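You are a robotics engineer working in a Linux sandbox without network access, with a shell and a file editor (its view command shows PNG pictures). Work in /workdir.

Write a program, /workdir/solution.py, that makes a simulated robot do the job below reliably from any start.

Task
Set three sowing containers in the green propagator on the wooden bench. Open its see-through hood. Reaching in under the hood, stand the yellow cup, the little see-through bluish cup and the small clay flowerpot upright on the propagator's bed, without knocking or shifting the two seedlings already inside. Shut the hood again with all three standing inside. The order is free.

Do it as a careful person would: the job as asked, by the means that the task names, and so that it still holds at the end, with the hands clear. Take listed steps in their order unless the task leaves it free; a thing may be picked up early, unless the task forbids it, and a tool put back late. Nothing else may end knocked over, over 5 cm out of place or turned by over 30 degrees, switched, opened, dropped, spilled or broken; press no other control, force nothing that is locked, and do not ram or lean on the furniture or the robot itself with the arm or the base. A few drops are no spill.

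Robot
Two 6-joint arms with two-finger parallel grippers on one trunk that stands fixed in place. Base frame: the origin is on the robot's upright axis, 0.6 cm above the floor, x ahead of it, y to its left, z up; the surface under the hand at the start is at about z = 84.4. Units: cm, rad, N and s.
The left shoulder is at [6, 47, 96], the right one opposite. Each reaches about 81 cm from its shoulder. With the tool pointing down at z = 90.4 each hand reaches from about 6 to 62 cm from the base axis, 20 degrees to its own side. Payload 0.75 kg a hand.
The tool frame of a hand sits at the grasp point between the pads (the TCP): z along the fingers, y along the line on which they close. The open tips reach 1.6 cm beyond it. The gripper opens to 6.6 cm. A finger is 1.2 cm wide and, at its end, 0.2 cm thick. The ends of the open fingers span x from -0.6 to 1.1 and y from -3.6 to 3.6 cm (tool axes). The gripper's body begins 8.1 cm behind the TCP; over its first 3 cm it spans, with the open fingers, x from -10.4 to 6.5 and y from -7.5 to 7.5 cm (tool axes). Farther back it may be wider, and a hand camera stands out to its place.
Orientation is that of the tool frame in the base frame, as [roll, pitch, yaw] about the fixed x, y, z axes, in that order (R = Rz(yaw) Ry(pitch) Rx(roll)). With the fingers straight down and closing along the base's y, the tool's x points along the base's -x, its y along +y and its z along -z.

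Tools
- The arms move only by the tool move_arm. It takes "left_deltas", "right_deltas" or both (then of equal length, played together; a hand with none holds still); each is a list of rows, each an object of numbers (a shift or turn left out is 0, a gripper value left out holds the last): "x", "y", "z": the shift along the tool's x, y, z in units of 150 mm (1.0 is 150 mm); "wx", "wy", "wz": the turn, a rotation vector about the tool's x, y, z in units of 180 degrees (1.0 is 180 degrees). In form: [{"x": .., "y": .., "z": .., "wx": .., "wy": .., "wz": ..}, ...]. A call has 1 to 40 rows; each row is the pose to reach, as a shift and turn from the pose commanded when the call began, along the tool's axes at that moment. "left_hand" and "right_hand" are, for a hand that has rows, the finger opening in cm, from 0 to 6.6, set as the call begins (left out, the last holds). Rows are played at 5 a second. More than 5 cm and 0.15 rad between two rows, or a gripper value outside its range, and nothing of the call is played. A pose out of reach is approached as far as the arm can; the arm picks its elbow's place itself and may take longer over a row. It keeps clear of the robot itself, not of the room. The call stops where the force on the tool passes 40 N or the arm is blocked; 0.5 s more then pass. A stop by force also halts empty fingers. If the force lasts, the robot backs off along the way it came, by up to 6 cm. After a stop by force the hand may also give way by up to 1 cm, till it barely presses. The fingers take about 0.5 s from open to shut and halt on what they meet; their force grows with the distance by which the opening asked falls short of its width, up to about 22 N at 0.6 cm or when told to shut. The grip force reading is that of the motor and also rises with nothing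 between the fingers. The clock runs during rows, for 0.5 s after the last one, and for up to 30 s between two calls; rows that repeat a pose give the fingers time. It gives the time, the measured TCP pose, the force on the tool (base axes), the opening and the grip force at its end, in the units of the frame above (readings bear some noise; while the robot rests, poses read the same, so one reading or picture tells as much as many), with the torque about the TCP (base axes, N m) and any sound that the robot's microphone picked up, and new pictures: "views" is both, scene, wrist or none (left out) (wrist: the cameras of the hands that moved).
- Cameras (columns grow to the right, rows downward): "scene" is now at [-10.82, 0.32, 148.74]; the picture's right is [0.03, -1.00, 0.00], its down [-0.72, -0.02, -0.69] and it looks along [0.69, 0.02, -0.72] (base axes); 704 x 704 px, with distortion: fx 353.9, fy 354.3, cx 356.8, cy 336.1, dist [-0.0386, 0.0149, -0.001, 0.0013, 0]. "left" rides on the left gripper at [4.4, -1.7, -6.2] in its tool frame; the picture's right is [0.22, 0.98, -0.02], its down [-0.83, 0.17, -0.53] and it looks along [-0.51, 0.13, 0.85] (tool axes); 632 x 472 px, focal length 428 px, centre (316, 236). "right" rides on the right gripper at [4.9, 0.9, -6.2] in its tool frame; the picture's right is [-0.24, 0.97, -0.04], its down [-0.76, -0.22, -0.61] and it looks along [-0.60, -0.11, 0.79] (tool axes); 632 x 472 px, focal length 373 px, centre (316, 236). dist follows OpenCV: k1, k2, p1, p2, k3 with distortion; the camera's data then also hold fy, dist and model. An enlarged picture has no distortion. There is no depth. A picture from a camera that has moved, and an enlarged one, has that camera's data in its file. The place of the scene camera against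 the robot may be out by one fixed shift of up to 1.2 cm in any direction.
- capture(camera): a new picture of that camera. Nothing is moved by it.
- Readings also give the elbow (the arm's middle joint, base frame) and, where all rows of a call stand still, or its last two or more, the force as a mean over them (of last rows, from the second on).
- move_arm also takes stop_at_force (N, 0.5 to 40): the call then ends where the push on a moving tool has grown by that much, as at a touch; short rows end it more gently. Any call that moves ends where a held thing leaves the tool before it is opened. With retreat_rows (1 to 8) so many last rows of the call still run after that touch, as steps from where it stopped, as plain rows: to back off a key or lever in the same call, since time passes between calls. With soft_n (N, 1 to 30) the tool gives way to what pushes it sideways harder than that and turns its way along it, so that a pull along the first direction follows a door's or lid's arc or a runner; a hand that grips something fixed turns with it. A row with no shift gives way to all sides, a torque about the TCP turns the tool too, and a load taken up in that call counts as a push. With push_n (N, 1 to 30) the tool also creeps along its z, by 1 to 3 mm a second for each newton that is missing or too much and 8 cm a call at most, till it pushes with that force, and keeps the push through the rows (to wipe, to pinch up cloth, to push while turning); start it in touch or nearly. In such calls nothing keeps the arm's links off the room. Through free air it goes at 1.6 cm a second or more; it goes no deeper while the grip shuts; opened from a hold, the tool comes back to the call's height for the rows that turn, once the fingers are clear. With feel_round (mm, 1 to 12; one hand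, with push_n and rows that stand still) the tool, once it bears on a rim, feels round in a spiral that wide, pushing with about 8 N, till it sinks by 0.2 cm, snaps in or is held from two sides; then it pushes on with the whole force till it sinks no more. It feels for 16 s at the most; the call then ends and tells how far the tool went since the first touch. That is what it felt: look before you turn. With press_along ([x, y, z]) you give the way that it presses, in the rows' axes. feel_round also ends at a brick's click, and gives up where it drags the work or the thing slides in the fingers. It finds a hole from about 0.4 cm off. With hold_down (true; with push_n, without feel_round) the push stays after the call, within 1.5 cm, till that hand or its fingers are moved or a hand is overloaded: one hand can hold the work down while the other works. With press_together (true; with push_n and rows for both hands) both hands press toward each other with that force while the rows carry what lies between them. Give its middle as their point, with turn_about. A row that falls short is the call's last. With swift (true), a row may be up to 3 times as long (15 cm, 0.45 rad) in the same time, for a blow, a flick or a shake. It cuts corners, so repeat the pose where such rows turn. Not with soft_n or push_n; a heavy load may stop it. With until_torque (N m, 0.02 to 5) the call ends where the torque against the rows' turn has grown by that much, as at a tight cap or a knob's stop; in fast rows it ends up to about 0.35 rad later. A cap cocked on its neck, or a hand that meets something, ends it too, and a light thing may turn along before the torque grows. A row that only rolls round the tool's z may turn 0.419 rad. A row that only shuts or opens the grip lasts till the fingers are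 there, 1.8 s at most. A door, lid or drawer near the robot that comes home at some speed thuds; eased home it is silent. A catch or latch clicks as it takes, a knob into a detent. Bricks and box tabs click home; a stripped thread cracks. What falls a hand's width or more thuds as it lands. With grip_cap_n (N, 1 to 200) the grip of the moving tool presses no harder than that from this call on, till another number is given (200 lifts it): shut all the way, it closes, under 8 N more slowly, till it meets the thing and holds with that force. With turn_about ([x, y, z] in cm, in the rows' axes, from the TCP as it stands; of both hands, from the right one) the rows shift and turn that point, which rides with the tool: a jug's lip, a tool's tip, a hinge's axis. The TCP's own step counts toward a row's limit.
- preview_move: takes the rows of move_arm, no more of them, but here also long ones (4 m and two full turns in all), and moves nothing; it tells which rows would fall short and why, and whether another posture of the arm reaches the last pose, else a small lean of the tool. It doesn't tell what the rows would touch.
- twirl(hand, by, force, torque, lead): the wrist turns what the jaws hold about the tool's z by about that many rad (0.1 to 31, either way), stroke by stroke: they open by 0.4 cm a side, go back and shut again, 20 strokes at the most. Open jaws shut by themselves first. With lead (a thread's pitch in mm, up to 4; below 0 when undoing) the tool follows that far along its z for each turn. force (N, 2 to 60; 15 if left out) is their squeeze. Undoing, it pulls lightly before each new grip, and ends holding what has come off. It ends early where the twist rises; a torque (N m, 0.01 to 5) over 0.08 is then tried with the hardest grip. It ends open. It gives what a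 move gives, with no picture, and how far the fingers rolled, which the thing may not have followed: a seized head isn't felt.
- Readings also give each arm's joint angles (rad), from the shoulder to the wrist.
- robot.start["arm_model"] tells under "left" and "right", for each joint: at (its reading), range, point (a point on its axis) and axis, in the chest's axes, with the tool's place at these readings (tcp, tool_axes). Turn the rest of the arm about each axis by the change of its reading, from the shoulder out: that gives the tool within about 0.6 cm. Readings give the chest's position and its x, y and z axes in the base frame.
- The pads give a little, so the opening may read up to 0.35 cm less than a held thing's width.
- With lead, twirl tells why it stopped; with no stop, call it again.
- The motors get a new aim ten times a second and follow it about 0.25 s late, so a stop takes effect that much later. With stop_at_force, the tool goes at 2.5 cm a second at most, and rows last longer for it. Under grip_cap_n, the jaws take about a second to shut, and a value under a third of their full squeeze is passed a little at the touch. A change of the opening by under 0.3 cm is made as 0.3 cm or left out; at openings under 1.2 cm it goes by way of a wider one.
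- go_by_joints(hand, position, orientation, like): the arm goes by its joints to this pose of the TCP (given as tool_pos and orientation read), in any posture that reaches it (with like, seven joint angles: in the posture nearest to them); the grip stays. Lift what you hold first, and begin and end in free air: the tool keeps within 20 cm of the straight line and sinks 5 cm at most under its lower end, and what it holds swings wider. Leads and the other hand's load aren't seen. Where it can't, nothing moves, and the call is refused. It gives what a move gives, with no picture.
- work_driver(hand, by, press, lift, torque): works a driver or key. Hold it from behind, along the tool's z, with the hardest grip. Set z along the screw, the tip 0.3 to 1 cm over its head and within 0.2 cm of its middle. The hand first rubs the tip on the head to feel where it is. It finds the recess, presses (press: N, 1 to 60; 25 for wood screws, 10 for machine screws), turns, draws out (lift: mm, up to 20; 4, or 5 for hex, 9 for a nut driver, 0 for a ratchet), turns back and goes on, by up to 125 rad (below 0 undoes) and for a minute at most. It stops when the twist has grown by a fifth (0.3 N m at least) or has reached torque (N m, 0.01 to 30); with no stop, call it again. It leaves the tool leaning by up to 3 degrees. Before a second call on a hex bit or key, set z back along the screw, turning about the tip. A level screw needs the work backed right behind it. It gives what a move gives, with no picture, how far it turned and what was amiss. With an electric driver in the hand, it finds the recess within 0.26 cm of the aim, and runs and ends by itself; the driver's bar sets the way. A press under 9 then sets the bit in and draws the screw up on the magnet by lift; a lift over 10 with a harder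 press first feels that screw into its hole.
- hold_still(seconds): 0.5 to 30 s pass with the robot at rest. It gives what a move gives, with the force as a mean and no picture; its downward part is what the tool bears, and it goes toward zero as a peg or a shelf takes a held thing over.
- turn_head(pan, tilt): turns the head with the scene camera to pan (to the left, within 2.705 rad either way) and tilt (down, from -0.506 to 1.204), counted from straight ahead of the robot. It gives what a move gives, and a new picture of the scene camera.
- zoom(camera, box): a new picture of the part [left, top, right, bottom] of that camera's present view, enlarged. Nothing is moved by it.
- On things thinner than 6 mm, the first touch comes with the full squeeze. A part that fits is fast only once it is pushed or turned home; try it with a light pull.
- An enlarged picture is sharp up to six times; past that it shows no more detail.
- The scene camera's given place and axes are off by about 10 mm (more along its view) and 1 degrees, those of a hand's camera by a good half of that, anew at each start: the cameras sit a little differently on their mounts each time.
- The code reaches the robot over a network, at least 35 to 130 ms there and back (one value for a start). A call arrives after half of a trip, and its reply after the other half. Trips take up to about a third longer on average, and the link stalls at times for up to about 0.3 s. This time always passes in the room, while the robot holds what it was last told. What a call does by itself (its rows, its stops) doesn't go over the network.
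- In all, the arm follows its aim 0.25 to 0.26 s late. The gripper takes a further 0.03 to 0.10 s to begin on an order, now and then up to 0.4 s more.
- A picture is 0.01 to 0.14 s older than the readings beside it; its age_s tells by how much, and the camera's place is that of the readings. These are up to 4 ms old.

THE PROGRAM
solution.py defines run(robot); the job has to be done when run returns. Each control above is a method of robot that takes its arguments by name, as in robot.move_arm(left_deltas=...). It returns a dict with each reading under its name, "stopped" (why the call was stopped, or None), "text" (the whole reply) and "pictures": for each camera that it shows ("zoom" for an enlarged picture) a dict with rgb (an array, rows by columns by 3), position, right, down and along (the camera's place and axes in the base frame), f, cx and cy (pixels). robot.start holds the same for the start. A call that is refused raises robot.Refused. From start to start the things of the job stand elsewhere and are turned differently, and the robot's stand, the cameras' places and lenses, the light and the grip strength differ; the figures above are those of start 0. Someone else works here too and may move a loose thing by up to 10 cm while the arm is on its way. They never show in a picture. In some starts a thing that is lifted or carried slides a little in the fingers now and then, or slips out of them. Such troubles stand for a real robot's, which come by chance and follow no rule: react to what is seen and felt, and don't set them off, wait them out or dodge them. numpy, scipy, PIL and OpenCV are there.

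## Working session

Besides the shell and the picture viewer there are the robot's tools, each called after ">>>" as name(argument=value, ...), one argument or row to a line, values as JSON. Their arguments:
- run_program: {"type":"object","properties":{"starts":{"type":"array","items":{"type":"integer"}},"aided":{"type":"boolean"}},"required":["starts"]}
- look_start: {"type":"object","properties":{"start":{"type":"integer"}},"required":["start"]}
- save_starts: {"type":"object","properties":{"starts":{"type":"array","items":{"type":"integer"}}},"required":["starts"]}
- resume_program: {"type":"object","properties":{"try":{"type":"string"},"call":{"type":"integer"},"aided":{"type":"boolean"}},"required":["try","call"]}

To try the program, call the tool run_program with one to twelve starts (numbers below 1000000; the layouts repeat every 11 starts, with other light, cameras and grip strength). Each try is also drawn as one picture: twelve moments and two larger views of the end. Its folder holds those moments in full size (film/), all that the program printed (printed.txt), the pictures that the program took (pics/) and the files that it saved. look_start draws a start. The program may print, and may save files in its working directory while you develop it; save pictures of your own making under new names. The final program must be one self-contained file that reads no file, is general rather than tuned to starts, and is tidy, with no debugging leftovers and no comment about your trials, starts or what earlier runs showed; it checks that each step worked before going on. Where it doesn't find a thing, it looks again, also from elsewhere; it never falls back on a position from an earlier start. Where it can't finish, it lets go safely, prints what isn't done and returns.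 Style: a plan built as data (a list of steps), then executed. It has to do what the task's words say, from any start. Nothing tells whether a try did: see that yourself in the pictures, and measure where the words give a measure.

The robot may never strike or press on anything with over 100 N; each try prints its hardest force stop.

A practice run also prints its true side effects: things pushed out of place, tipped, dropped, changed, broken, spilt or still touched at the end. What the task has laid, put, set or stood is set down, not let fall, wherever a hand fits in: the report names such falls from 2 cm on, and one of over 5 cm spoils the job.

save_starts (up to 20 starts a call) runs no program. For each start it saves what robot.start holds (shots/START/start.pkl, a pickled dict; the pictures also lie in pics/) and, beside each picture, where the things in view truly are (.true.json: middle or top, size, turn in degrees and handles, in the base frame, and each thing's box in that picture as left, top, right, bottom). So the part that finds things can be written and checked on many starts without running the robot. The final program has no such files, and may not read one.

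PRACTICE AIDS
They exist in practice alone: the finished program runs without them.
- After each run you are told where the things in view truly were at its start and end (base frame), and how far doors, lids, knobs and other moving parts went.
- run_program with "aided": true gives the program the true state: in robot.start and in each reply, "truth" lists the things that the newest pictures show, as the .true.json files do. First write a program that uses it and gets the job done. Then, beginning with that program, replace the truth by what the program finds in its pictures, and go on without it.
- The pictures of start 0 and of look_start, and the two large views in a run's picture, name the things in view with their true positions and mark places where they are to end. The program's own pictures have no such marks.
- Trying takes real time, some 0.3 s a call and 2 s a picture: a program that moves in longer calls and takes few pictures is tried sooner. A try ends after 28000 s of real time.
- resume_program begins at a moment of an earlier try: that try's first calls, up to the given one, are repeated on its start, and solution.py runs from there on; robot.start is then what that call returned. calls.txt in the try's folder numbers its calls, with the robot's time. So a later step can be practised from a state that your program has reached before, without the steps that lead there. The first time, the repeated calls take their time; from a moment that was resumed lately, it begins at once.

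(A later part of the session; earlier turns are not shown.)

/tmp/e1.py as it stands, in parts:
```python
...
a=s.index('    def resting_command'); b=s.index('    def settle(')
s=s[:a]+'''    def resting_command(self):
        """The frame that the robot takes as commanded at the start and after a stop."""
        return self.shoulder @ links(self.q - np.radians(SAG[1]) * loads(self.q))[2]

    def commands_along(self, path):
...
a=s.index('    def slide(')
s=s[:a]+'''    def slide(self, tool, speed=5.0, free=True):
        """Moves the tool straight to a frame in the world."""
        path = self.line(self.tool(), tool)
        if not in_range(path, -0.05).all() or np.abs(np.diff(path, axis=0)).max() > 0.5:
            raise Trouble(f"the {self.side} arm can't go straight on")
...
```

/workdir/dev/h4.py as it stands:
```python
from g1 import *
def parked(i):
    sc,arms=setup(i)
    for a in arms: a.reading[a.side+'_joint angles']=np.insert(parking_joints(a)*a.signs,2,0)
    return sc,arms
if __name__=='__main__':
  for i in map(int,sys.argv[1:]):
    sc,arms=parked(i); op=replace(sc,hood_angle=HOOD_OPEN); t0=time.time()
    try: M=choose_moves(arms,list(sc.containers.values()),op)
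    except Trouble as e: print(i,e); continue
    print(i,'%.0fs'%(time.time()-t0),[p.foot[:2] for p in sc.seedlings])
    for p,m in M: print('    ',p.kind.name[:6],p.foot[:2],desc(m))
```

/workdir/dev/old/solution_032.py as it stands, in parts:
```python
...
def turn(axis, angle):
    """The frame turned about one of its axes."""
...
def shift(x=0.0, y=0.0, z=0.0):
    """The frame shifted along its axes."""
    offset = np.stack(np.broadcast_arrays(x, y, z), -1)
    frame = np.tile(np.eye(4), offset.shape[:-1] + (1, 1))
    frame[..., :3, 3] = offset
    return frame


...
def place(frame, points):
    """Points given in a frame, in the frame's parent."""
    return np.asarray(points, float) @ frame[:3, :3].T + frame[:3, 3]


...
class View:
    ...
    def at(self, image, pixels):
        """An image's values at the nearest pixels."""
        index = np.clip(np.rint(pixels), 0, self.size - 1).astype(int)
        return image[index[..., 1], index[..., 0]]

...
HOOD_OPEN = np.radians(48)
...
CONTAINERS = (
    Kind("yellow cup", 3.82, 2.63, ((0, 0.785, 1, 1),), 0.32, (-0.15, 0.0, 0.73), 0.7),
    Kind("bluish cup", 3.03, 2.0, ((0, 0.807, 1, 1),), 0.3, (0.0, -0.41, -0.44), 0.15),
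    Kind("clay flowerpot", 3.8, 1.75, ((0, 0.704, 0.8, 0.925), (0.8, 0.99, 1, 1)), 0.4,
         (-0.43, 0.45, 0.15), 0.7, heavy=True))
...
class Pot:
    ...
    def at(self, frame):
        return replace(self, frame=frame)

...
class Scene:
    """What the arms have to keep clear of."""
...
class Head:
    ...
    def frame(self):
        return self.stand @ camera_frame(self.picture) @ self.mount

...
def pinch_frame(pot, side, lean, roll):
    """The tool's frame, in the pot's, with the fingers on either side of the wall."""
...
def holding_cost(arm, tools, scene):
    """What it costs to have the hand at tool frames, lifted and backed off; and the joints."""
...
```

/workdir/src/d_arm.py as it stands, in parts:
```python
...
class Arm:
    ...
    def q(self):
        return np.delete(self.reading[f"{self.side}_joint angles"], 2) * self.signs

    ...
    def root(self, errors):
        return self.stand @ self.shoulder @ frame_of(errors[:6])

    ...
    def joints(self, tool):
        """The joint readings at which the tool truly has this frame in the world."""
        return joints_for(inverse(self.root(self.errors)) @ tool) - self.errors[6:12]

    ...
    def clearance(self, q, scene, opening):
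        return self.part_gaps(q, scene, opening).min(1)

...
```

>>> run_program(
  starts=[206,207,208,209,210,211],
)

```text
start 206: the program ran to its end; ended at 450 s after 180 calls; force stops 0; side effects: none; picture: runs/032_start206/film.png
truly, at the start (base frame, cm): propagator hood middle [52.2, 21.2, 101.1], turned to 9.4 degrees (shut 0.0, open 48.0); dosing cup middle [43.0, -7.2, 87.1], turned -173.0 degrees; propagator bed top [50.8, 21.3, 89.0], turned -93.0 degrees; yellow drinking cup middle [35.0, -19.3, 89.1], turned 151.0 degrees; small clay flowerpot middle [55.3, -15.7, 87.3], turned -31.0 degrees; basil seedling middle [44.7, 28.4, 92.3], turned -143.0 degrees; mint seedling middle [58.0, 16.4, 92.3], turned -35.0 degrees; sprayer vent button middle [42.4, -54.4, 105.7], slid to -0.0 (shut 0.0, open 0.5); sprayer plunger middle [47.5, -54.7, 111.1], slid to -0.0 (shut 0.0, open 10.0); pressure sprayer middle [46.7, -55.6, 95.8], turned -93.0 degrees; propagator switch middle [36.8, 36.1, 86.4], turned to -0.0 degrees (shut 0.0, open 40.0)
truly, at the end (base frame, cm): propagator hood middle [50.6, 21.3, 99.0], turned to -0.0 degrees (shut 0.0, open 48.0); dosing cup middle [44.8, 36.9, 92.1], turned -142.0 degrees; yellow drinking cup middle [46.3, 17.8, 94.1], turned -134.0 degrees; small clay flowerpot middle [43.9, 7.5, 92.3], turned 19.0 degrees; basil seedling middle [44.7, 28.4, 92.3], turned -143.0 degrees; mint seedling middle [58.0, 16.4, 92.3], turned -35.0 degrees
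truly, parts that move: propagator hood turns from 0 (shut) to 48 (open) degrees: 9.4 at the start, -0 to 48 on the way, -0 at the end; sprayer vent button slides from 0 (shut) to 5 (open) mm: -0 at the start, -0 to -0 on the way, -0 at the end; sprayer plunger slides from 0 (shut) to 100 (open) mm: -0 at the start, -0 to -0 on the way, -0 at the end; propagator switch turns from 0 (shut) to 40 (open) degrees: -0 at the start, -0 to -0 on the way, -0 at the end; label drawer slides from 0 (shut) to 288 (open) mm: 0 at the start, 0 to 0 on the way, 0 at the end; seed drawer slides from 0 (shut) to 288 (open) mm: 0 at the start, 0 to 0 on the way, 0 at the end; sprayer thumb button slides from 0 (shut) to 5 (open) mm: -0 at the start, -0 to -0 on the way, -0 at the end; polisher brush wheel turns from 0 (shut) to 360 (open) degrees: 0 at the start, 0 to 0 on the way, 0 at the end
All three stand under the shut hood.

start 207: the program ran to its end; ended at 576 s after 234 calls; force stops 0; side effects: none; picture: runs/032_start207/film.png
truly, at the start (base frame, cm): propagator hood middle [51.7, 51.2, 102.3], turned to 6.8 degrees (shut 0.0, open 48.0); dosing cup middle [56.1, 25.4, 88.6], turned -24.0 degrees; propagator bed top [50.7, 51.1, 90.8], turned -86.0 degrees; yellow drinking cup middle [60.8, -6.9, 90.4], turned 19.0 degrees; small clay flowerpot middle [67.1, 16.7, 89.0], turned -45.0 degrees; basil seedling middle [44.5, 66.4, 94.0], turned 78.0 degrees; mint seedling middle [57.7, 61.8, 94.0], turned -26.0 degrees; propagator switch middle [35.1, 64.2, 88.1], turned to -0.0 degrees (shut 0.0, open 40.0); sprayer vent button middle [61.3, -28.4, 107.5], slid to -0.0 (shut 0.0, open 0.5); bean seed tub middle [53.9, -60.9, 90.8], turned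 -86.0 degrees; sprayer thumb button middle [66.9, -37.0, 109.5], slid to -0.0 (shut 0.0, open 0.5); sprayer plunger middle [66.3, -28.0, 112.9], slid to -0.0 (shut 0.0, open 10.0)
truly, at the end (base frame, cm): propagator hood middle [50.5, 51.1, 100.8], turned to -0.0 degrees (shut 0.0, open 48.0); dosing cup middle [45.6, 45.5, 93.6], turned 9.0 degrees; yellow drinking cup middle [47.0, 36.3, 95.4], turned 76.0 degrees; small clay flowerpot middle [46.5, 55.6, 94.0], turned -15.0 degrees; basil seedling middle [44.5, 66.4, 94.0], turned 78.0 degrees; mint seedling middle [57.7, 61.8, 94.0], turned -26.0 degrees
truly, parts that move: propagator hood turns from 0 (shut) to 48 (open) degrees: 6.8 at the start, -0 to 48 on the way, -0 at the end; propagator switch turns from 0 (shut) to 40 (open) degrees: -0 at the start, -0 to -0 on the way, -0 at the end; sprayer vent button slides from 0 (shut) to 5 (open) mm: -0 at the start, -0 to -0 on the way, -0 at the end; sprayer thumb button slides from 0 (shut) to 5 (open) mm: -0 at the start, -0 to -0 on the way, -0 at the end; sprayer plunger slides from 0 (shut) to 100 (open) mm: -0 at the start, -0 to -0 on the way, -0 at the end; label drawer slides from 0 (shut) to 288 (open) mm: 0 at the start, 0 to 0 on the way, 0 at the end; pot drawer slides from 0 (shut) to 288 (open) mm: 0 at the start, 0 to 0 on the way, 0 at the end; polisher brush wheel turns from 0 (shut) to 360 (open) degrees: 0 at the start, 0 to 0 on the way, 0 at the end
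Couldn't pick up the bluish cup: the bluish cup isn't where it seemed to be.
All three stand under the shut hood.

start 208: the program ran to its end; ended at 479 s after 189 calls; force stops 0; side effects: none; picture: runs/032_start208/film.png
truly, at the start (base frame, cm): propagator hood middle [49.1, 65.1, 101.8], turned to 8.2 degrees (shut 0.0, open 48.0); dosing cup middle [37.1, 25.5, 88.0], turned 109.0 degrees; yellow drinking cup middle [57.4, 22.0, 90.0], turned 3.0 degrees; small clay flowerpot middle [66.6, 40.8, 88.3], turned -51.0 degrees; basil seedling middle [41.5, 80.0, 92.9], turned 142.0 degrees; mint seedling middle [44.1, 63.2, 92.9], turned 87.0 degrees; bean seed tub middle [51.0, -47.0, 90.0], turned -86.0 degrees; limewash pot middle [46.2, -66.3, 88.0], turned -86.0 degrees; propagator switch middle [32.2, 78.1, 87.3], turned to -0.0 degrees (shut 0.0, open 40.0); sprayer thumb button middle [65.8, -23.0, 108.7], slid to -0.0 (shut 0.0, open 0.5)
truly, at the end (base frame, cm): propagator hood middle [47.7, 65.0, 100.0], turned to -0.0 degrees (shut 0.0, open 48.0); dosing cup middle [51.9, 55.2, 93.0], turned -172.0 degrees; yellow drinking cup middle [43.5, 50.5, 95.1], turned 33.0 degrees; small clay flowerpot middle [45.8, 71.0, 93.3], turned -30.0 degrees; basil seedling middle [41.5, 80.0, 92.9], turned 142.0 degrees; mint seedling middle [44.1, 63.2, 92.9], turned 87.0 degrees; propagator switch middle [32.2, 78.1, 87.3], turned to -0.0 degrees (shut 0.0, open 40.0)
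truly, parts that move: propagator hood turns from 0 (shut) to 48 (open) degrees: 8.2 at the start, -0 to 48 on the way, -0 at the end; propagator switch turns from 0 (shut) to 40 (open) degrees: -0 at the start, -0 to -0 on the way, -0 at the end; sprayer thumb button slides from 0 (shut) to 5 (open) mm: -0 at the start, -0 to -0 on the way, -0 at the end; seed drawer slides from 0 (shut) to 288 (open) mm: 0 at the start, 0 to 0 on the way, 0 at the end; label drawer slides from 0 (shut) to 288 (open) mm: 0 at the start, 0 to 0 on the way, 0 at the end; sprayer vent button slides from 0 (shut) to 5 (open) mm: -0 at the start, -0 to -0 on the way, -0 at the end; sprayer plunger slides from 0 (shut) to 100 (open) mm: -0 at the start, -0 to -0 on the way, -0 at the end; polisher brush wheel turns from 0 (shut) to 360 (open) degrees: 0 at the start, 0 to 0 on the way, 0 at the end
Couldn't pick up the clay flowerpot: the clay flowerpot isn't where it seemed to be.
All three stand under the shut hood.

start 209: the program ran to its end; ended at 678 s after 271 calls; force stops 0; side effects: none; picture: runs/032_start209/film.png
truly, at the start (base frame, cm): propagator hood middle [45.0, 14.3, 101.5], turned to 9.4 degrees (shut 0.0, open 48.0); dosing cup middle [32.2, -32.4, 87.7], turned 127.0 degrees; yellow drinking cup middle [42.2, -37.6, 89.9], turned -86.0 degrees; small clay flowerpot middle [47.0, -16.7, 87.9], turned -138.0 degrees; basil seedling middle [50.2, 29.9, 92.4], turned -53.0 degrees; mint seedling middle [36.1, 12.1, 92.4], turned 83.0 degrees; sprayer plunger middle [46.1, -70.1, 111.5], slid to -0.0 (shut 0.0, open 10.0); propagator switch middle [28.6, 28.0, 86.8], turned to -0.0 degrees (shut 0.0, open 40.0); pressure sprayer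 middle [45.4, -71.1, 96.2], turned -89.0 degrees
truly, at the end (base frame, cm): propagator hood middle [43.5, 14.3, 99.5], turned to 0.4 degrees (shut 0.0, open 48.0); dosing cup middle [40.5, 20.2, 92.7], turned -118.0 degrees; yellow drinking cup middle [39.8, -0.4, 94.9], turned -18.0 degrees; small clay flowerpot middle [38.1, 28.6, 92.9], turned -1.0 degrees; basil seedling middle [50.2, 29.9, 92.4], turned -53.0 degrees; mint seedling middle [36.1, 12.1, 92.4], turned 83.0 degrees
truly, parts that move: propagator hood turns from 0 (shut) to 48 (open) degrees: 9.4 at the start, 0.4 to 48 on the way, 0.4 at the end; sprayer plunger slides from 0 (shut) to 100 (open) mm: -0 at the start, -0 to -0 on the way, -0 at the end; propagator switch turns from 0 (shut) to 40 (open) degrees: -0 at the start, -0 to -0 on the way, -0 at the end; seed drawer slides from 0 (shut) to 288 (open) mm: 0 at the start, 0 to 0 on the way, 0 at the end; sprayer vent button slides from 0 (shut) to 5 (open) mm: -0 at the start, -0 to -0 on the way, -0 at the end; sprayer thumb button slides from 0 (shut) to 5 (open) mm: -0 at the start, -0 to -0 on the way, -0 at the end; label drawer slides from 0 (shut) to 288 (open) mm: 0 at the start, 0 to 0 on the way, 0 at the end; polisher brush wheel turns from 0 (shut) to 360 (open) degrees: 0 at the start, 0 to 0 on the way, 0 at the end
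Couldn't pick up the clay flowerpot: the clay flowerpot isn't where it seemed to be.
All three stand under the shut hood.

start 210: the program ran to its end; ended at 501 s after 197 calls; force stops 0; side effects: none; picture: runs/032_start210/film.png
truly, at the start (base frame, cm): propagator hood middle [36.7, 74.3, 99.8], turned to -0.0 degrees (shut 0.0, open 48.0); dosing cup middle [39.0, 48.2, 87.9], turned 149.0 degrees; propagator bed top [36.9, 74.3, 89.8], turned -83.0 degrees; yellow drinking cup middle [61.7, 34.7, 89.9], turned 15.0 degrees; small clay flowerpot middle [72.4, 53.2, 88.1], turned 165.0 degrees; basil seedling middle [31.5, 89.8, 93.1], turned 83.0 degrees; mint seedling middle [33.4, 78.3, 93.1], turned -16.0 degrees; limewash pot middle [42.9, -56.9, 87.8], turned -83.0 degrees; bean seed tub middle [46.5, -37.3, 89.8], turned -83.0 degrees; label drawer middle [36.3, 44.8, 71.2], slid to 0.0 (shut 0.0, open 28.8)
truly, at the end (base frame, cm): propagator hood middle [36.7, 74.3, 99.8], turned to -0.0 degrees (shut 0.0, open 48.0); dosing cup middle [39.5, 66.5, 92.9], turned 141.0 degrees; yellow drinking cup middle [33.8, 59.5, 94.9], turned 40.0 degrees; small clay flowerpot middle [31.4, 70.2, 93.1], turned -147.0 degrees; basil seedling middle [31.5, 89.8, 93.1], turned 83.0 degrees; mint seedling middle [33.4, 78.3, 93.1], turned -16.0 degrees
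truly, parts that move: propagator hood turns from 0 (shut) to 48 (open) degrees: -0 at the start, -0 to 47.9 on the way, -0 at the end; label drawer slides from 0 (shut) to 288 (open) mm: 0 at the start, 0 to 0 on the way, 0 at the end; propagator switch turns from 0 (shut) to 40 (open) degrees: -0 at the start, -0 to -0 on the way, -0 at the end; seed drawer slides from 0 (shut) to 288 (open) mm: 0 at the start, 0 to 0 on the way, 0 at the end; sprayer vent button slides from 0 (shut) to 5 (open) mm: -0 at the start, -0 to -0 on the way, -0 at the end; sprayer plunger slides from 0 (shut) to 100 (open) mm: -0 at the start, -0 to -0 on the way, -0 at the end; polisher brush wheel turns from 0 (shut) to 360 (open) degrees: 0 at the start, 0 to 0 on the way, 0 at the end; polisher buff wheel turns from 0 (shut) to 360 (open) degrees: -0 at the start, -0 to -0 on the way, -0 at the end
Couldn't carry it to the bed: the clay flowerpot has slid to the fingertips.
All three stand under the shut hood.

start 211: the program ran to its end; ended at 504 s after 201 calls; force stops 0; side effects: none; picture: runs/032_start211/film.png
truly, at the start (base frame, cm): propagator hood middle [40.8, 11.2, 100.2], turned to -0.0 degrees (shut 0.0, open 48.0); dosing cup middle [27.2, -13.6, 88.3], turned 140.0 degrees; propagator bed top [40.9, 11.2, 90.2], turned -91.0 degrees; yellow drinking cup middle [41.7, -37.4, 90.4], turned -98.0 degrees; small clay flowerpot middle [41.2, -24.0, 88.6], turned -26.0 degrees; basil seedling middle [46.6, 13.3, 93.4], turned -19.0 degrees; mint seedling middle [33.9, 13.7, 93.4], turned -106.0 degrees; sprayer vent button middle [35.3, -73.1, 106.9], slid to -0.0 (shut 0.0, open 0.5); sprayer plunger middle [40.4, -73.2, 112.3],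 slid to -0.0 (shut 0.0, open 10.0); pressure sprayer middle [39.6, -74.2, 96.9], turned -91.0 degrees; propagator switch middle [26.4, 25.5, 87.5], turned to -0.0 degrees (shut 0.0, open 40.0); sprayer thumb button middle [40.2, -82.2, 108.9], slid to -0.0 (shut 0.0, open 0.5)
truly, at the end (base frame, cm): propagator hood middle [40.8, 11.2, 100.2], turned to -0.0 degrees (shut 0.0, open 48.0); dosing cup middle [34.5, 5.5, 93.3], turned 139.0 degrees; propagator bed top [40.9, 11.2, 90.2], turned -91.0 degrees; yellow drinking cup middle [37.3, 23.9, 95.4], turned 6.0 degrees; small clay flowerpot middle [35.7, -2.9, 93.6], turned -12.0 degrees; basil seedling middle [46.6, 13.3, 93.4], turned -19.0 degrees; mint seedling middle [33.9, 13.7, 93.4], turned -106.0 degrees; sprayer vent button middle [35.3, -73.1, 106.9], slid to -0.0 (shut 0.0, open 0.5); bean seed tub middle [34.8, -100.7, 90.2], turned -91.0 degrees; sprayer plunger middle [40.4, -73.2, 112.3], slid to -0.0 (shut 0.0, open 10.0)
truly, parts that move: propagator hood turns from 0 (shut) to 48 (open) degrees: -0 at the start, -0 to 47.5 on the way, -0 at the end; sprayer vent button slides from 0 (shut) to 5 (open) mm: -0 at the start, -0 to -0 on the way, -0 at the end; sprayer plunger slides from 0 (shut) to 100 (open) mm: -0 at the start, -0 to -0 on the way, -0 at the end; propagator switch turns from 0 (shut) to 40 (open) degrees: -0 at the start, -0 to -0 on the way, -0 at the end; sprayer thumb button slides from 0 (shut) to 5 (open) mm: -0 at the start, -0 to -0 on the way, -0 at the end; seed drawer slides from 0 (shut) to 288 (open) mm: 0 at the start, 0 to 0 on the way, 0 at the end; label drawer slides from 0 (shut) to 288 (open) mm: 0 at the start, 0 to 0 on the way, 0 at the end; polisher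 brush wheel turns from 0 (shut) to 360 (open) degrees: 0 at the start, 0 to 0 on the way, 0 at the end
All three stand under the shut hood.
```

```bash
cd /workdir; cmp solution.py dev/old/solution_032.py && echo same
```

```text
same
```

>>> run_program(
  starts=[212,213,214,215,216],
)

```text
start 212: the program ran to its end; ended at 478 s after 194 calls; force stops 0; side effects: none; picture: runs/033_start212/film.png
truly, at the start (base frame, cm): propagator hood middle [53.7, 53.4, 101.4], turned to 9.4 degrees (shut 0.0, open 48.0); dosing cup middle [48.7, 29.8, 87.3], turned 108.0 degrees; propagator bed top [52.2, 53.6, 89.4], turned -96.0 degrees; yellow drinking cup middle [64.5, 17.4, 89.3], turned -166.0 degrees; small clay flowerpot middle [71.0, 28.8, 87.6], turned 165.0 degrees; basil seedling middle [52.0, 64.5, 92.5], turned 71.0 degrees; mint seedling middle [53.7, 53.2, 92.5], turned -11.0 degrees; bean seed tub middle [36.2, -57.4, 89.4], turned -96.0 degrees; sprayer thumb button middle [60.3, -36.8, 108.1], slid to -0.0 (shut 0.0, open 0.5); sprayer vent button middle [56.3, -27.4, 106.1], slid to -0.0 (shut 0.0, open 0.5); sprayer plunger middle [61.3, -27.9, 111.5], slid to -0.0 (shut 0.0, open 10.0); propagator switch middle [39.0, 69.1, 86.7], turned to -0.0 degrees (shut 0.0, open 40.0); limewash pot middle [28.2, -75.6, 87.4], turned -96.0 degrees; pressure sprayer middle [60.5, -28.8, 96.1], turned -96.0 degrees; flour scoop middle [55.7, -63.5, 86.4], turned -96.0 degrees
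truly, at the end (base frame, cm): propagator hood middle [52.0, 53.6, 99.4], turned to -0.0 degrees (shut 0.0, open 48.0); dosing cup middle [46.6, 59.1, 92.3], turned 46.0 degrees; propagator bed top [52.2, 53.6, 89.4], turned -96.0 degrees; yellow drinking cup middle [46.2, 39.8, 94.3], turned -167.0 degrees; small clay flowerpot middle [46.6, 47.0, 92.6], turned -135.0 degrees; basil seedling middle [52.0, 64.5, 92.5], turned 71.0 degrees; mint seedling middle [53.7, 53.2, 92.5], turned -11.0 degrees
truly, parts that move: propagator hood turns from 0 (shut) to 48 (open) degrees: 9.4 at the start, -0 to 48 on the way, -0 at the end; sprayer thumb button slides from 0 (shut) to 5 (open) mm: -0 at the start, -0 to -0 on the way, -0 at the end; sprayer vent button slides from 0 (shut) to 5 (open) mm: -0 at the start, -0 to -0 on the way, -0 at the end; sprayer plunger slides from 0 (shut) to 100 (open) mm: -0 at the start, -0 to -0 on the way, -0 at the end; propagator switch turns from 0 (shut) to 40 (open) degrees: -0 at the start, -0 to -0 on the way, -0 at the end; seed drawer slides from 0 (shut) to 288 (open) mm: 0 at the start, 0 to 0 on the way, 0 at the end; label drawer slides from 0 (shut) to 288 (open) mm: 0 at the start, 0 to 0 on the way, 0 at the end; polisher brush wheel turns from 0 (shut) to 360 (open) degrees: 0 at the start, 0 to 0 on the way, 0 at the end
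All three stand under the shut hood.

start 213: the program ran to its end; ended at 764 s after 263 calls; force stops 0; side effects: none; picture: runs/033_start213/film.png
truly, at the start (base frame, cm): propagator hood middle [46.0, 68.8, 102.1], turned to 6.2 degrees (shut 0.0, open 48.0); dosing cup middle [44.9, 43.5, 88.8], turned 147.0 degrees; propagator bed top [45.1, 68.8, 90.7], turned -92.0 degrees; yellow drinking cup middle [52.3, 28.9, 90.9], turned -36.0 degrees; small clay flowerpot middle [74.3, 41.1, 89.1], turned 2.0 degrees; basil seedling middle [50.4, 79.0, 93.8], turned 12.0 degrees; mint seedling middle [38.1, 70.6, 93.8], turned -41.0 degrees; bean seed tub middle [36.9, -43.0, 90.7], turned -92.0 degrees; limewash pot middle [30.2, -61.7, 88.7], turned -92.0 degrees; sprayer thumb button middle [58.9, -20.8, 109.4], slid to -0.0 (shut 0.0, open 0.5); flour scoop middle [56.7, -47.7, 87.8], turned -92.0 degrees; limewash brush middle [51.6, -64.5, 86.4], turned -2.0 degrees; sprayer vent button middle [54.2, -11.6, 107.4], slid to -0.0 (shut 0.0, open 0.5)
truly, at the end (base frame, cm): propagator hood middle [44.9, 68.8, 100.7], turned to -0.0 degrees (shut 0.0, open 48.0); dosing cup middle [39.9, 83.5, 93.8], turned 145.0 degrees; propagator bed top [45.1, 68.8, 90.7], turned -92.0 degrees; yellow drinking cup middle [41.6, 58.1, 95.9], turned -57.0 degrees; small clay flowerpot middle [83.1, 44.2, 89.1], turned 7.0 degrees; basil seedling middle [50.4, 79.0, 93.8], turned 12.0 degrees; mint seedling middle [38.1, 70.6, 93.8], turned -41.0 degrees; propagator switch middle [30.9, 83.4, 88.0], turned to -0.0 degrees (shut 0.0, open 40.0)
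truly, parts that move: propagator hood turns from 0 (shut) to 48 (open) degrees: 6.2 at the start, -0 to 48 on the way, -0 at the end; sprayer thumb button slides from 0 (shut) to 5 (open) mm: -0 at the start, -0 to -0 on the way, -0 at the end; sprayer vent button slides from 0 (shut) to 5 (open) mm: -0 at the start, -0 to -0 on the way, -0 at the end; propagator switch turns from 0 (shut) to 40 (open) degrees: -0 at the start, -0 to -0 on the way, -0 at the end; sprayer plunger slides from 0 (shut) to 100 (open) mm: -0 at the start, -0 to -0 on the way, -0 at the end; pot drawer slides from 0 (shut) to 288 (open) mm: 0 at the start, 0 to 0 on the way, 0 at the end; label drawer slides from 0 (shut) to 288 (open) mm: 0 at the start, 0 to 0 on the way, 0 at the end; seed drawer slides from 0 (shut) to 288 (open) mm: 0 at the start, 0 to 0 on the way, 0 at the end
Couldn't carry it to the bed: the yellow cup has slid to the fingertips.
Couldn't pick up the clay flowerpot: the clay flowerpot isn't where it seemed to be.
Couldn't plan the next steps: the clay flowerpot can't be brought to a free place on the bed.
Couldn't plan the next steps: the clay flowerpot can't be brought to a free place on the bed.
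Couldn't plan the next steps: the clay flowerpot can't be brought to a free place on the bed.
Couldn't carry it to the bed: the yellow cup has slid to the fingertips.
Not done: the clay flowerpot isn't standing on the bed.

start 214: the program ran to its end; ended at 820 s after 311 calls; force stops 0; side effects: none; picture: runs/033_start214/film.png
truly, at the start (base frame, cm): propagator hood middle [41.3, 15.7, 102.1], turned to 9.3 degrees (shut 0.0, open 48.0); dosing cup middle [30.1, -29.9, 88.3], turned -79.0 degrees; propagator bed top [39.8, 15.7, 90.1], turned -90.0 degrees; yellow drinking cup middle [45.4, -38.8, 90.4], turned -115.0 degrees; small clay flowerpot middle [39.9, -26.1, 88.5], turned -89.0 degrees; basil seedling middle [47.6, 31.8, 93.0], turned -45.0 degrees; mint seedling middle [46.0, 21.5, 93.0], turned -10.0 degrees; sprayer vent button middle [43.1, -64.3, 106.8], slid to -0.0 (shut 0.0, open 0.5); sprayer plunger middle [48.2, -64.3, 112.2], slid to -0.0 (shut 0.0, open 10.0); pressure sprayer middle [47.4, -65.3, 96.8], turned -90.0 degrees; sprayer thumb button middle [48.2, -73.3, 108.8], slid to -0.0 (shut 0.0, open 0.5); propagator switch middle [25.0, 29.7, 87.4], turned to -0.0 degrees (shut 0.0, open 40.0)
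truly, at the end (base frame, cm): propagator hood middle [39.6, 15.7, 100.1], turned to -0.0 degrees (shut 0.0, open 48.0); dosing cup middle [34.5, 1.8, 93.3], turned -35.0 degrees; yellow drinking cup middle [35.5, 29.1, 95.4], turned 14.0 degrees; small clay flowerpot middle [34.7, 11.3, 93.5], turned -2.0 degrees; basil seedling middle [47.6, 31.8, 93.0], turned -45.0 degrees; mint seedling middle [46.0, 21.5, 93.0], turned -10.0 degrees
truly, parts that move: propagator hood turns from 0 (shut) to 48 (open) degrees: 9.3 at the start, -0 to 47.4 on the way, -0 at the end; sprayer vent button slides from 0 (shut) to 5 (open) mm: -0 at the start, -0 to -0 on the way, -0 at the end; sprayer plunger slides from 0 (shut) to 100 (open) mm: -0 at the start, -0 to -0 on the way, -0 at the end; sprayer thumb button slides from 0 (shut) to 5 (open) mm: -0 at the start, -0 to -0 on the way, -0 at the end; propagator switch turns from 0 (shut) to 40 (open) degrees: -0 at the start, -0 to -0 on the way, -0 at the end; seed drawer slides from 0 (shut) to 288 (open) mm: 0 at the start, 0 to 0 on the way, 0 at the end; label drawer slides from 0 (shut) to 288 (open) mm: 0 at the start, 0 to 0 on the way, 0 at the end; polisher brush wheel turns from 0 (shut) to 360 (open) degrees: 0 at the start, 0 to 0 on the way, 0 at the end
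Couldn't pick up the yellow cup: the yellow cup isn't where it seemed to be.
Couldn't carry it to the bed: the yellow cup has slid to the fingertips.
Couldn't carry it to the bed: the yellow cup has slid to the fingertips.
All three stand under the shut hood.

start 215: the program ran to its end; ended at 601 s after 231 calls; force stops 0; side effects: none; picture: runs/033_start215/film.png
truly, at the start (base frame, cm): propagator hood middle [56.7, 35.2, 101.5], turned to 5.8 degrees (shut 0.0, open 48.0); dosing cup middle [38.3, 6.0, 88.1], turned 40.0 degrees; propagator bed top [55.9, 35.3, 90.2], turned -95.0 degrees; yellow drinking cup middle [35.5, -20.5, 90.0], turned 129.0 degrees; small clay flowerpot middle [63.1, -14.6, 88.5], turned 84.0 degrees; basil seedling middle [52.4, 43.2, 93.6], turned 148.0 degrees; mint seedling middle [61.7, 30.4, 93.6], turned -148.0 degrees; sprayer vent button middle [43.9, -49.8, 106.9], slid to -0.0 (shut 0.0, open 0.5); sprayer plunger middle [49.0, -50.2, 112.3], slid to -0.0 (shut 0.0, open 10.0); sprayer thumb button middle [48.1, -59.2, 109.0], slid to -0.0 (shut 0.0, open 0.5); pressure sprayer middle [48.1, -51.2, 97.0], turned -95.0 degrees; propagator switch middle [42.5, 50.6, 87.6], turned to -0.0 degrees (shut 0.0, open 40.0); bean seed tub middle [41.5, -75.9, 90.3], turned -95.0 degrees
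truly, at the end (base frame, cm): propagator hood middle [55.7, 35.3, 100.3], turned to -0.0 degrees (shut 0.0, open 48.0); dosing cup middle [50.9, 51.4, 93.1], turned 93.0 degrees; propagator bed top [55.9, 35.3, 90.2], turned -95.0 degrees; yellow drinking cup middle [49.6, 21.6, 95.0], turned -135.0 degrees; small clay flowerpot middle [50.7, 32.0, 93.5], turned 163.0 degrees; basil seedling middle [52.4, 43.2, 93.6], turned 148.0 degrees; mint seedling middle [61.7, 30.4, 93.6], turned -148.0 degrees
truly, parts that move: propagator hood turns from 0 (shut) to 48 (open) degrees: 5.8 at the start, -0 to 48 on the way, -0 at the end; sprayer vent button slides from 0 (shut) to 5 (open) mm: -0 at the start, -0 to -0 on the way, -0 at the end; sprayer plunger slides from 0 (shut) to 100 (open) mm: -0 at the start, -0 to -0 on the way, -0 at the end; sprayer thumb button slides from 0 (shut) to 5 (open) mm: -0 at the start, -0 to -0 on the way, -0 at the end; propagator switch turns from 0 (shut) to 40 (open) degrees: -0 at the start, -0 to -0 on the way, -0 at the end; label drawer slides from 0 (shut) to 288 (open) mm: 0 at the start, 0 to 0 on the way, 0 at the end; pot drawer slides from 0 (shut) to 288 (open) mm: 0 at the start, 0 to 0 on the way, 0 at the end; seed drawer slides from 0 (shut) to 288 (open) mm: 0 at the start, 0 to 0 on the way, 0 at the end
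All three stand under the shut hood.

start 216: the program ran to its end; ended at 505 s after 204 calls; force stops 0; side effects: none; picture: runs/033_start216/film.png
truly, at the start (base frame, cm): propagator hood middle [50.7, 10.4, 100.9], turned to -0.0 degrees (shut 0.0, open 48.0); dosing cup middle [34.7, -15.5, 88.9], turned 46.0 degrees; propagator bed top [50.9, 10.4, 90.9], turned -96.0 degrees; yellow drinking cup middle [30.0, -47.2, 90.8], turned 122.0 degrees; small clay flowerpot middle [52.1, -23.0, 89.4], turned 68.0 degrees; basil seedling middle [53.5, 21.3, 94.0], turned -174.0 degrees; mint seedling middle [52.0, 7.3, 94.0], turned 4.0 degrees; sprayer vent button middle [37.2, -77.8, 107.6], slid to -0.0 (shut 0.0, open 0.5); sprayer plunger middle [42.2, -78.3, 113.0], slid to -0.0 (shut 0.0, open 10.0); propagator switch middle [37.7, 25.9, 88.3], turned to -0.0 degrees (shut 0.0, open 40.0); pressure sprayer middle [41.4, -79.2, 97.7], turned -96.0 degrees; sprayer thumb button middle [41.3, -87.3, 109.7], slid to -0.0 (shut 0.0, open 0.5)
truly, at the end (base frame, cm): propagator hood middle [50.7, 10.4, 101.0], turned to 0.1 degrees (shut 0.0, open 48.0); dosing cup middle [46.4, 25.2, 93.9], turned 38.0 degrees; propagator bed top [50.9, 10.4, 90.9], turned -96.0 degrees; yellow drinking cup middle [46.9, 14.2, 95.8], turned -110.0 degrees; small clay flowerpot middle [43.9, -2.7, 94.4], turned 110.0 degrees; basil seedling middle [53.5, 21.3, 94.0], turned -174.0 degrees; mint seedling middle [52.0, 7.3, 94.0], turned 4.0 degrees; sprayer vent button middle [37.2, -77.8, 107.6], slid to -0.0 (shut 0.0, open 0.5); bean seed tub middle [34.8, -100.5, 91.0], turned -96.0 degrees; sprayer plunger middle [42.2, -78.3, 113.0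], slid to -0.0 (shut 0.0, open 10.0)
truly, parts that move: propagator hood turns from 0 (shut) to 48 (open) degrees: -0 at the start, -0 to 47.9 on the way, 0.1 at the end; sprayer vent button slides from 0 (shut) to 5 (open) mm: -0 at the start, -0 to -0 on the way, -0 at the end; sprayer plunger slides from 0 (shut) to 100 (open) mm: -0 at the start, -0 to -0 on the way, -0 at the end; propagator switch turns from 0 (shut) to 40 (open) degrees: -0 at the start, -0 to -0 on the way, -0 at the end; sprayer thumb button slides from 0 (shut) to 5 (open) mm: -0 at the start, -0 to -0 on the way, -0 at the end; seed drawer slides from 0 (shut) to 288 (open) mm: 0 at the start, 0 to 0 on the way, 0 at the end; label drawer slides from 0 (shut) to 288 (open) mm: 0 at the start, 0 to 0 on the way, 0 at the end; pot drawer slides from 0 (shut) to 288 (open) mm: 0 at the start, 0 to 0 on the way, 0 at the end
All three stand under the shut hood.
```

```bash
cd /workdir; sed -n 1,50p src/d_arm.py; cat > dev/far.py <<'E'
from h4 import *
i,x,y=int(sys.argv[1]),float(sys.argv[2]),float(sys.argv[3])
sc,arms=parked(i); a=arms[0]; k=CONTAINERS[2]; p=sc.containers[k]
f=place(a.stand,np.array([x,y,0]))*[1,1,0]; p=p.at(shift(*f)); print(f,a.root(a.errors)[:3,3])
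for ang in (0,HOOD_OPEN):
  s=Scene(ang,{},sc.seedlings); rows=[]
  for side,lean,roll in itertools.product((1,-1),np.radians([49,58,65,72]),(0,np.pi)):
    H=np.radians(np.arange(-30,31,2.5)); T=p.frame@turn(Z,H)@pinch_frame(p,side,lean,roll); q=a.joints(T); g=a.clearance(q,s,3); c=holding_cost(a,T,s)[0]
    j=np.argmin(c) if np.isfinite(c).any() else np.argmax(g)
    if g[j]>-9: print('hood %.0f side %d lean %.0f roll %.0f: head %.1f gap %.1f cost %.1f'%(np.degrees(ang),side,np.degrees(lean),roll,np.degrees(H[j]),g[j],c[j]),q[j])
E
python dev/far.py 4 83.1 44.2; ls runs/033_start213/pics | grep "left.png" | tr '\n' ' '
```

```text
# --------------------------------------------------------------------------------------
# An arm: where its hand truly is, what it would touch, and how it is moved
# --------------------------------------------------------------------------------------

WIDE_OPEN, EMPTY_WIDTH = 6.6, 0.12
STRAIGHT_WRIST, STRETCHED_ELBOW = 0.17, 0.9
ROW_KEYS, ROW_UNITS = ("x", "y", "z", "wx", "wy", "wz"), np.repeat([15.0, np.pi], 3)

# How far off may be: the shoulder's frame, the joints' zeros and the hand camera's frame.
ERROR_SPREAD = np.array([1.8, 1.8, 1.5, 0.008, 0.008, 0.02]
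                        + [0.004, 0.008, 0.008, 0.07, 0.04, 0.05]
                        + [0.3, 0.3, 0.5, 0.012, 0.012, 0.012])

# By how many degrees a joint stays off its command: at rest, and against its motion,
# each as a constant and as a part for each N m of load.
SAG = np.array([[0, 0.2, 0.04, 0, 0, 0], [0, 0.165, 0.08, 0.64, 0.27, 1.4]])
FRICTION = np.array([[0.15, 0.45, 0.3, 0.13, 0.18, 0.12], [0, 0.085, 0.02, 0, 0.08, 0]])


class Trouble(Exception):
    """A step didn't work out."""


class Setback(Trouble):
    """A container can't be found, or no way to fetch it."""

    def __init__(self, kind, what):
        super().__init__(f"the {kind.name} {what}")
        self.kind = kind


def lag(q, directions=0):
    """How far joints stay off their command after moving in these directions."""
    load = loads(q)
    return np.radians(SAG[0] + SAG[1] * load - directions * (FRICTION[0] + FRICTION[1] * abs(load)))


def paced(path, speed):
    """A path of joint readings cut into rows for a speed, with a soft start and end."""
    steps = motion_of(inverse(links(path[:-1])[2]) @ links(path[1:])[2])
    swing = np.abs(np.diff(path, axis=0)).max(1) * np.where(path[1:, 2] < STRETCHED_ELBOW, 50, 25)
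    rows = np.max([length(steps[:, :3]), 35 * length(steps[:, 3:]), swing], 0) / (0.2 * speed)
    rows = np.r_[0, np.cumsum(rows + 1e-6)]
    count = int(rows[-1]) + 2
    pace = np.minimum(np.minimum(np.arange(count), np.arange(count)[::-1]) / 2 + 0.4, 1)
    times = np.r_[0, np.cumsum(pace)] * rows[-1] / pace.sum()
    return np.stack([np.interp(times, rows, joint) for joint in path.T], -1)


class Arm:
[ 38.94 -23.08  -0.  ] [-38.19 -23.35  10.3 ]
hood 0 side 1 lean 58 roll 0: head 20.0 gap -0.3 cost inf [-0.07  1.16  0.38  0.5   0.68 -0.63]
hood 0 side 1 lean 58 roll 3: head 22.5 gap 0.0 cost inf [-0.09  1.14  0.43  0.58  0.69  2.41]
hood 0 side 1 lean 65 roll 0: head 27.5 gap 0.9 cost 18.8 [-0.12  1.11  0.56  0.94  0.63 -1.12]
hood 0 side 1 lean 65 roll 3: head 25.0 gap 0.5 cost 33.8 [-0.11  1.07  0.64  0.95  0.55  2.01]
hood 0 side 1 lean 72 roll 0: head 30.0 gap 1.5 cost 10.2 [-0.14  1.1   0.66  1.29  0.61 -1.48]
hood 0 side 1 lean 72 roll 3: head 25.0 gap -1.3 cost inf [-0.12  1.05  0.76  1.36  0.49  1.6 ]
hood 0 side -1 lean 58 roll 0: head -5.0 gap -0.3 cost inf [-0.07  1.16  0.37 -0.05  0.6   0.09]
hood 0 side -1 lean 58 roll 3: head -7.5 gap -0.6 cost inf [-0.06  1.11  0.49 -0.15  0.54 -2.93]
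hood 0 side -1 lean 65 roll 0: head 7.5 gap 1.4 cost inf [-0.14  1.15  0.47  0.53  0.45 -0.55]
hood 0 side -1 lean 65 roll 3: head 2.5 gap 0.5 cost inf [-0.11  1.08  0.63  0.38  0.32  2.76]
hood 0 side -1 lean 72 roll 0: head 12.5 gap 2.1 cost inf [-0.17  1.15  0.55  1.05  0.39 -1.1 ]
hood 0 side -1 lean 72 roll 3: head -2.5 gap -1.3 cost inf [-0.08  1.02  0.82  0.26  0.04  2.91]
hood 48 side 1 lean 58 roll 0: head 20.0 gap 0.2 cost inf [-0.07  1.16  0.38  0.5   0.68 -0.63]
hood 48 side 1 lean 58 roll 3: head 22.5 gap 0.7 cost inf [-0.09  1.14  0.43  0.58  0.69  2.41]
hood 48 side 1 lean 65 roll 0: head 30.0 gap 2.6 cost inf [-0.13  1.14  0.5   0.95  0.69 -1.13]
hood 48 side 1 lean 65 roll 3: head 22.5 gap 0.5 cost inf [-0.1   1.06  0.67  0.93  0.5   2.05]
hood 48 side 1 lean 72 roll 0: head 22.5 gap 1.4 cost 14.2 [-0.1   1.04  0.77  1.35  0.43 -1.5 ]
hood 48 side 1 lean 72 roll 3: head 25.0 gap -1.3 cost inf [-0.12  1.05  0.76  1.36  0.49  1.6 ]
hood 48 side -1 lean 58 roll 0: head -5.0 gap 0.3 cost inf [-0.07  1.16  0.37 -0.05  0.6   0.09]
hood 48 side -1 lean 58 roll 3: head -7.5 gap -0.3 cost inf [-0.06  1.11  0.49 -0.15  0.54 -2.93]
hood 48 side -1 lean 65 roll 0: head 7.5 gap 2.8 cost inf [-0.14  1.15  0.47  0.53  0.45 -0.55]
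hood 48 side -1 lean 65 roll 3: head 2.5 gap 0.5 cost inf [-0.11  1.08  0.63  0.38  0.32  2.76]
hood 48 side -1 lean 72 roll 0: head 5.0 gap 2.1 cost inf [-0.13  1.07  0.72  1.04  0.2  -1.06]
hood 48 side -1 lean 72 roll 3: head -2.5 gap -1.3 cost inf [-0.08  1.02  0.82  0.26  0.04  2.91]
000_left.png 011_left.png 014_left.png 017_left.png 020_left.png 023_left.png 025_left.png 068_left.png 071_left.png 095_left.png 100_left.png 103_left.png 105_left.png 111_left.png 132_left.png 153_left.png 156_left.png 159_left.png 172_left.png 175_left.png 178_left.png 189_left.png 192_left.png 200_left.png 205_left.png 207_left.png 213_left.png 228_left.png 233_left.png 235_left.png 237_left.png 243_left.png 252_left.png 257_left.png 259_left.png 261_left.png 263_left.png 265_left.png 271_left.png 
```

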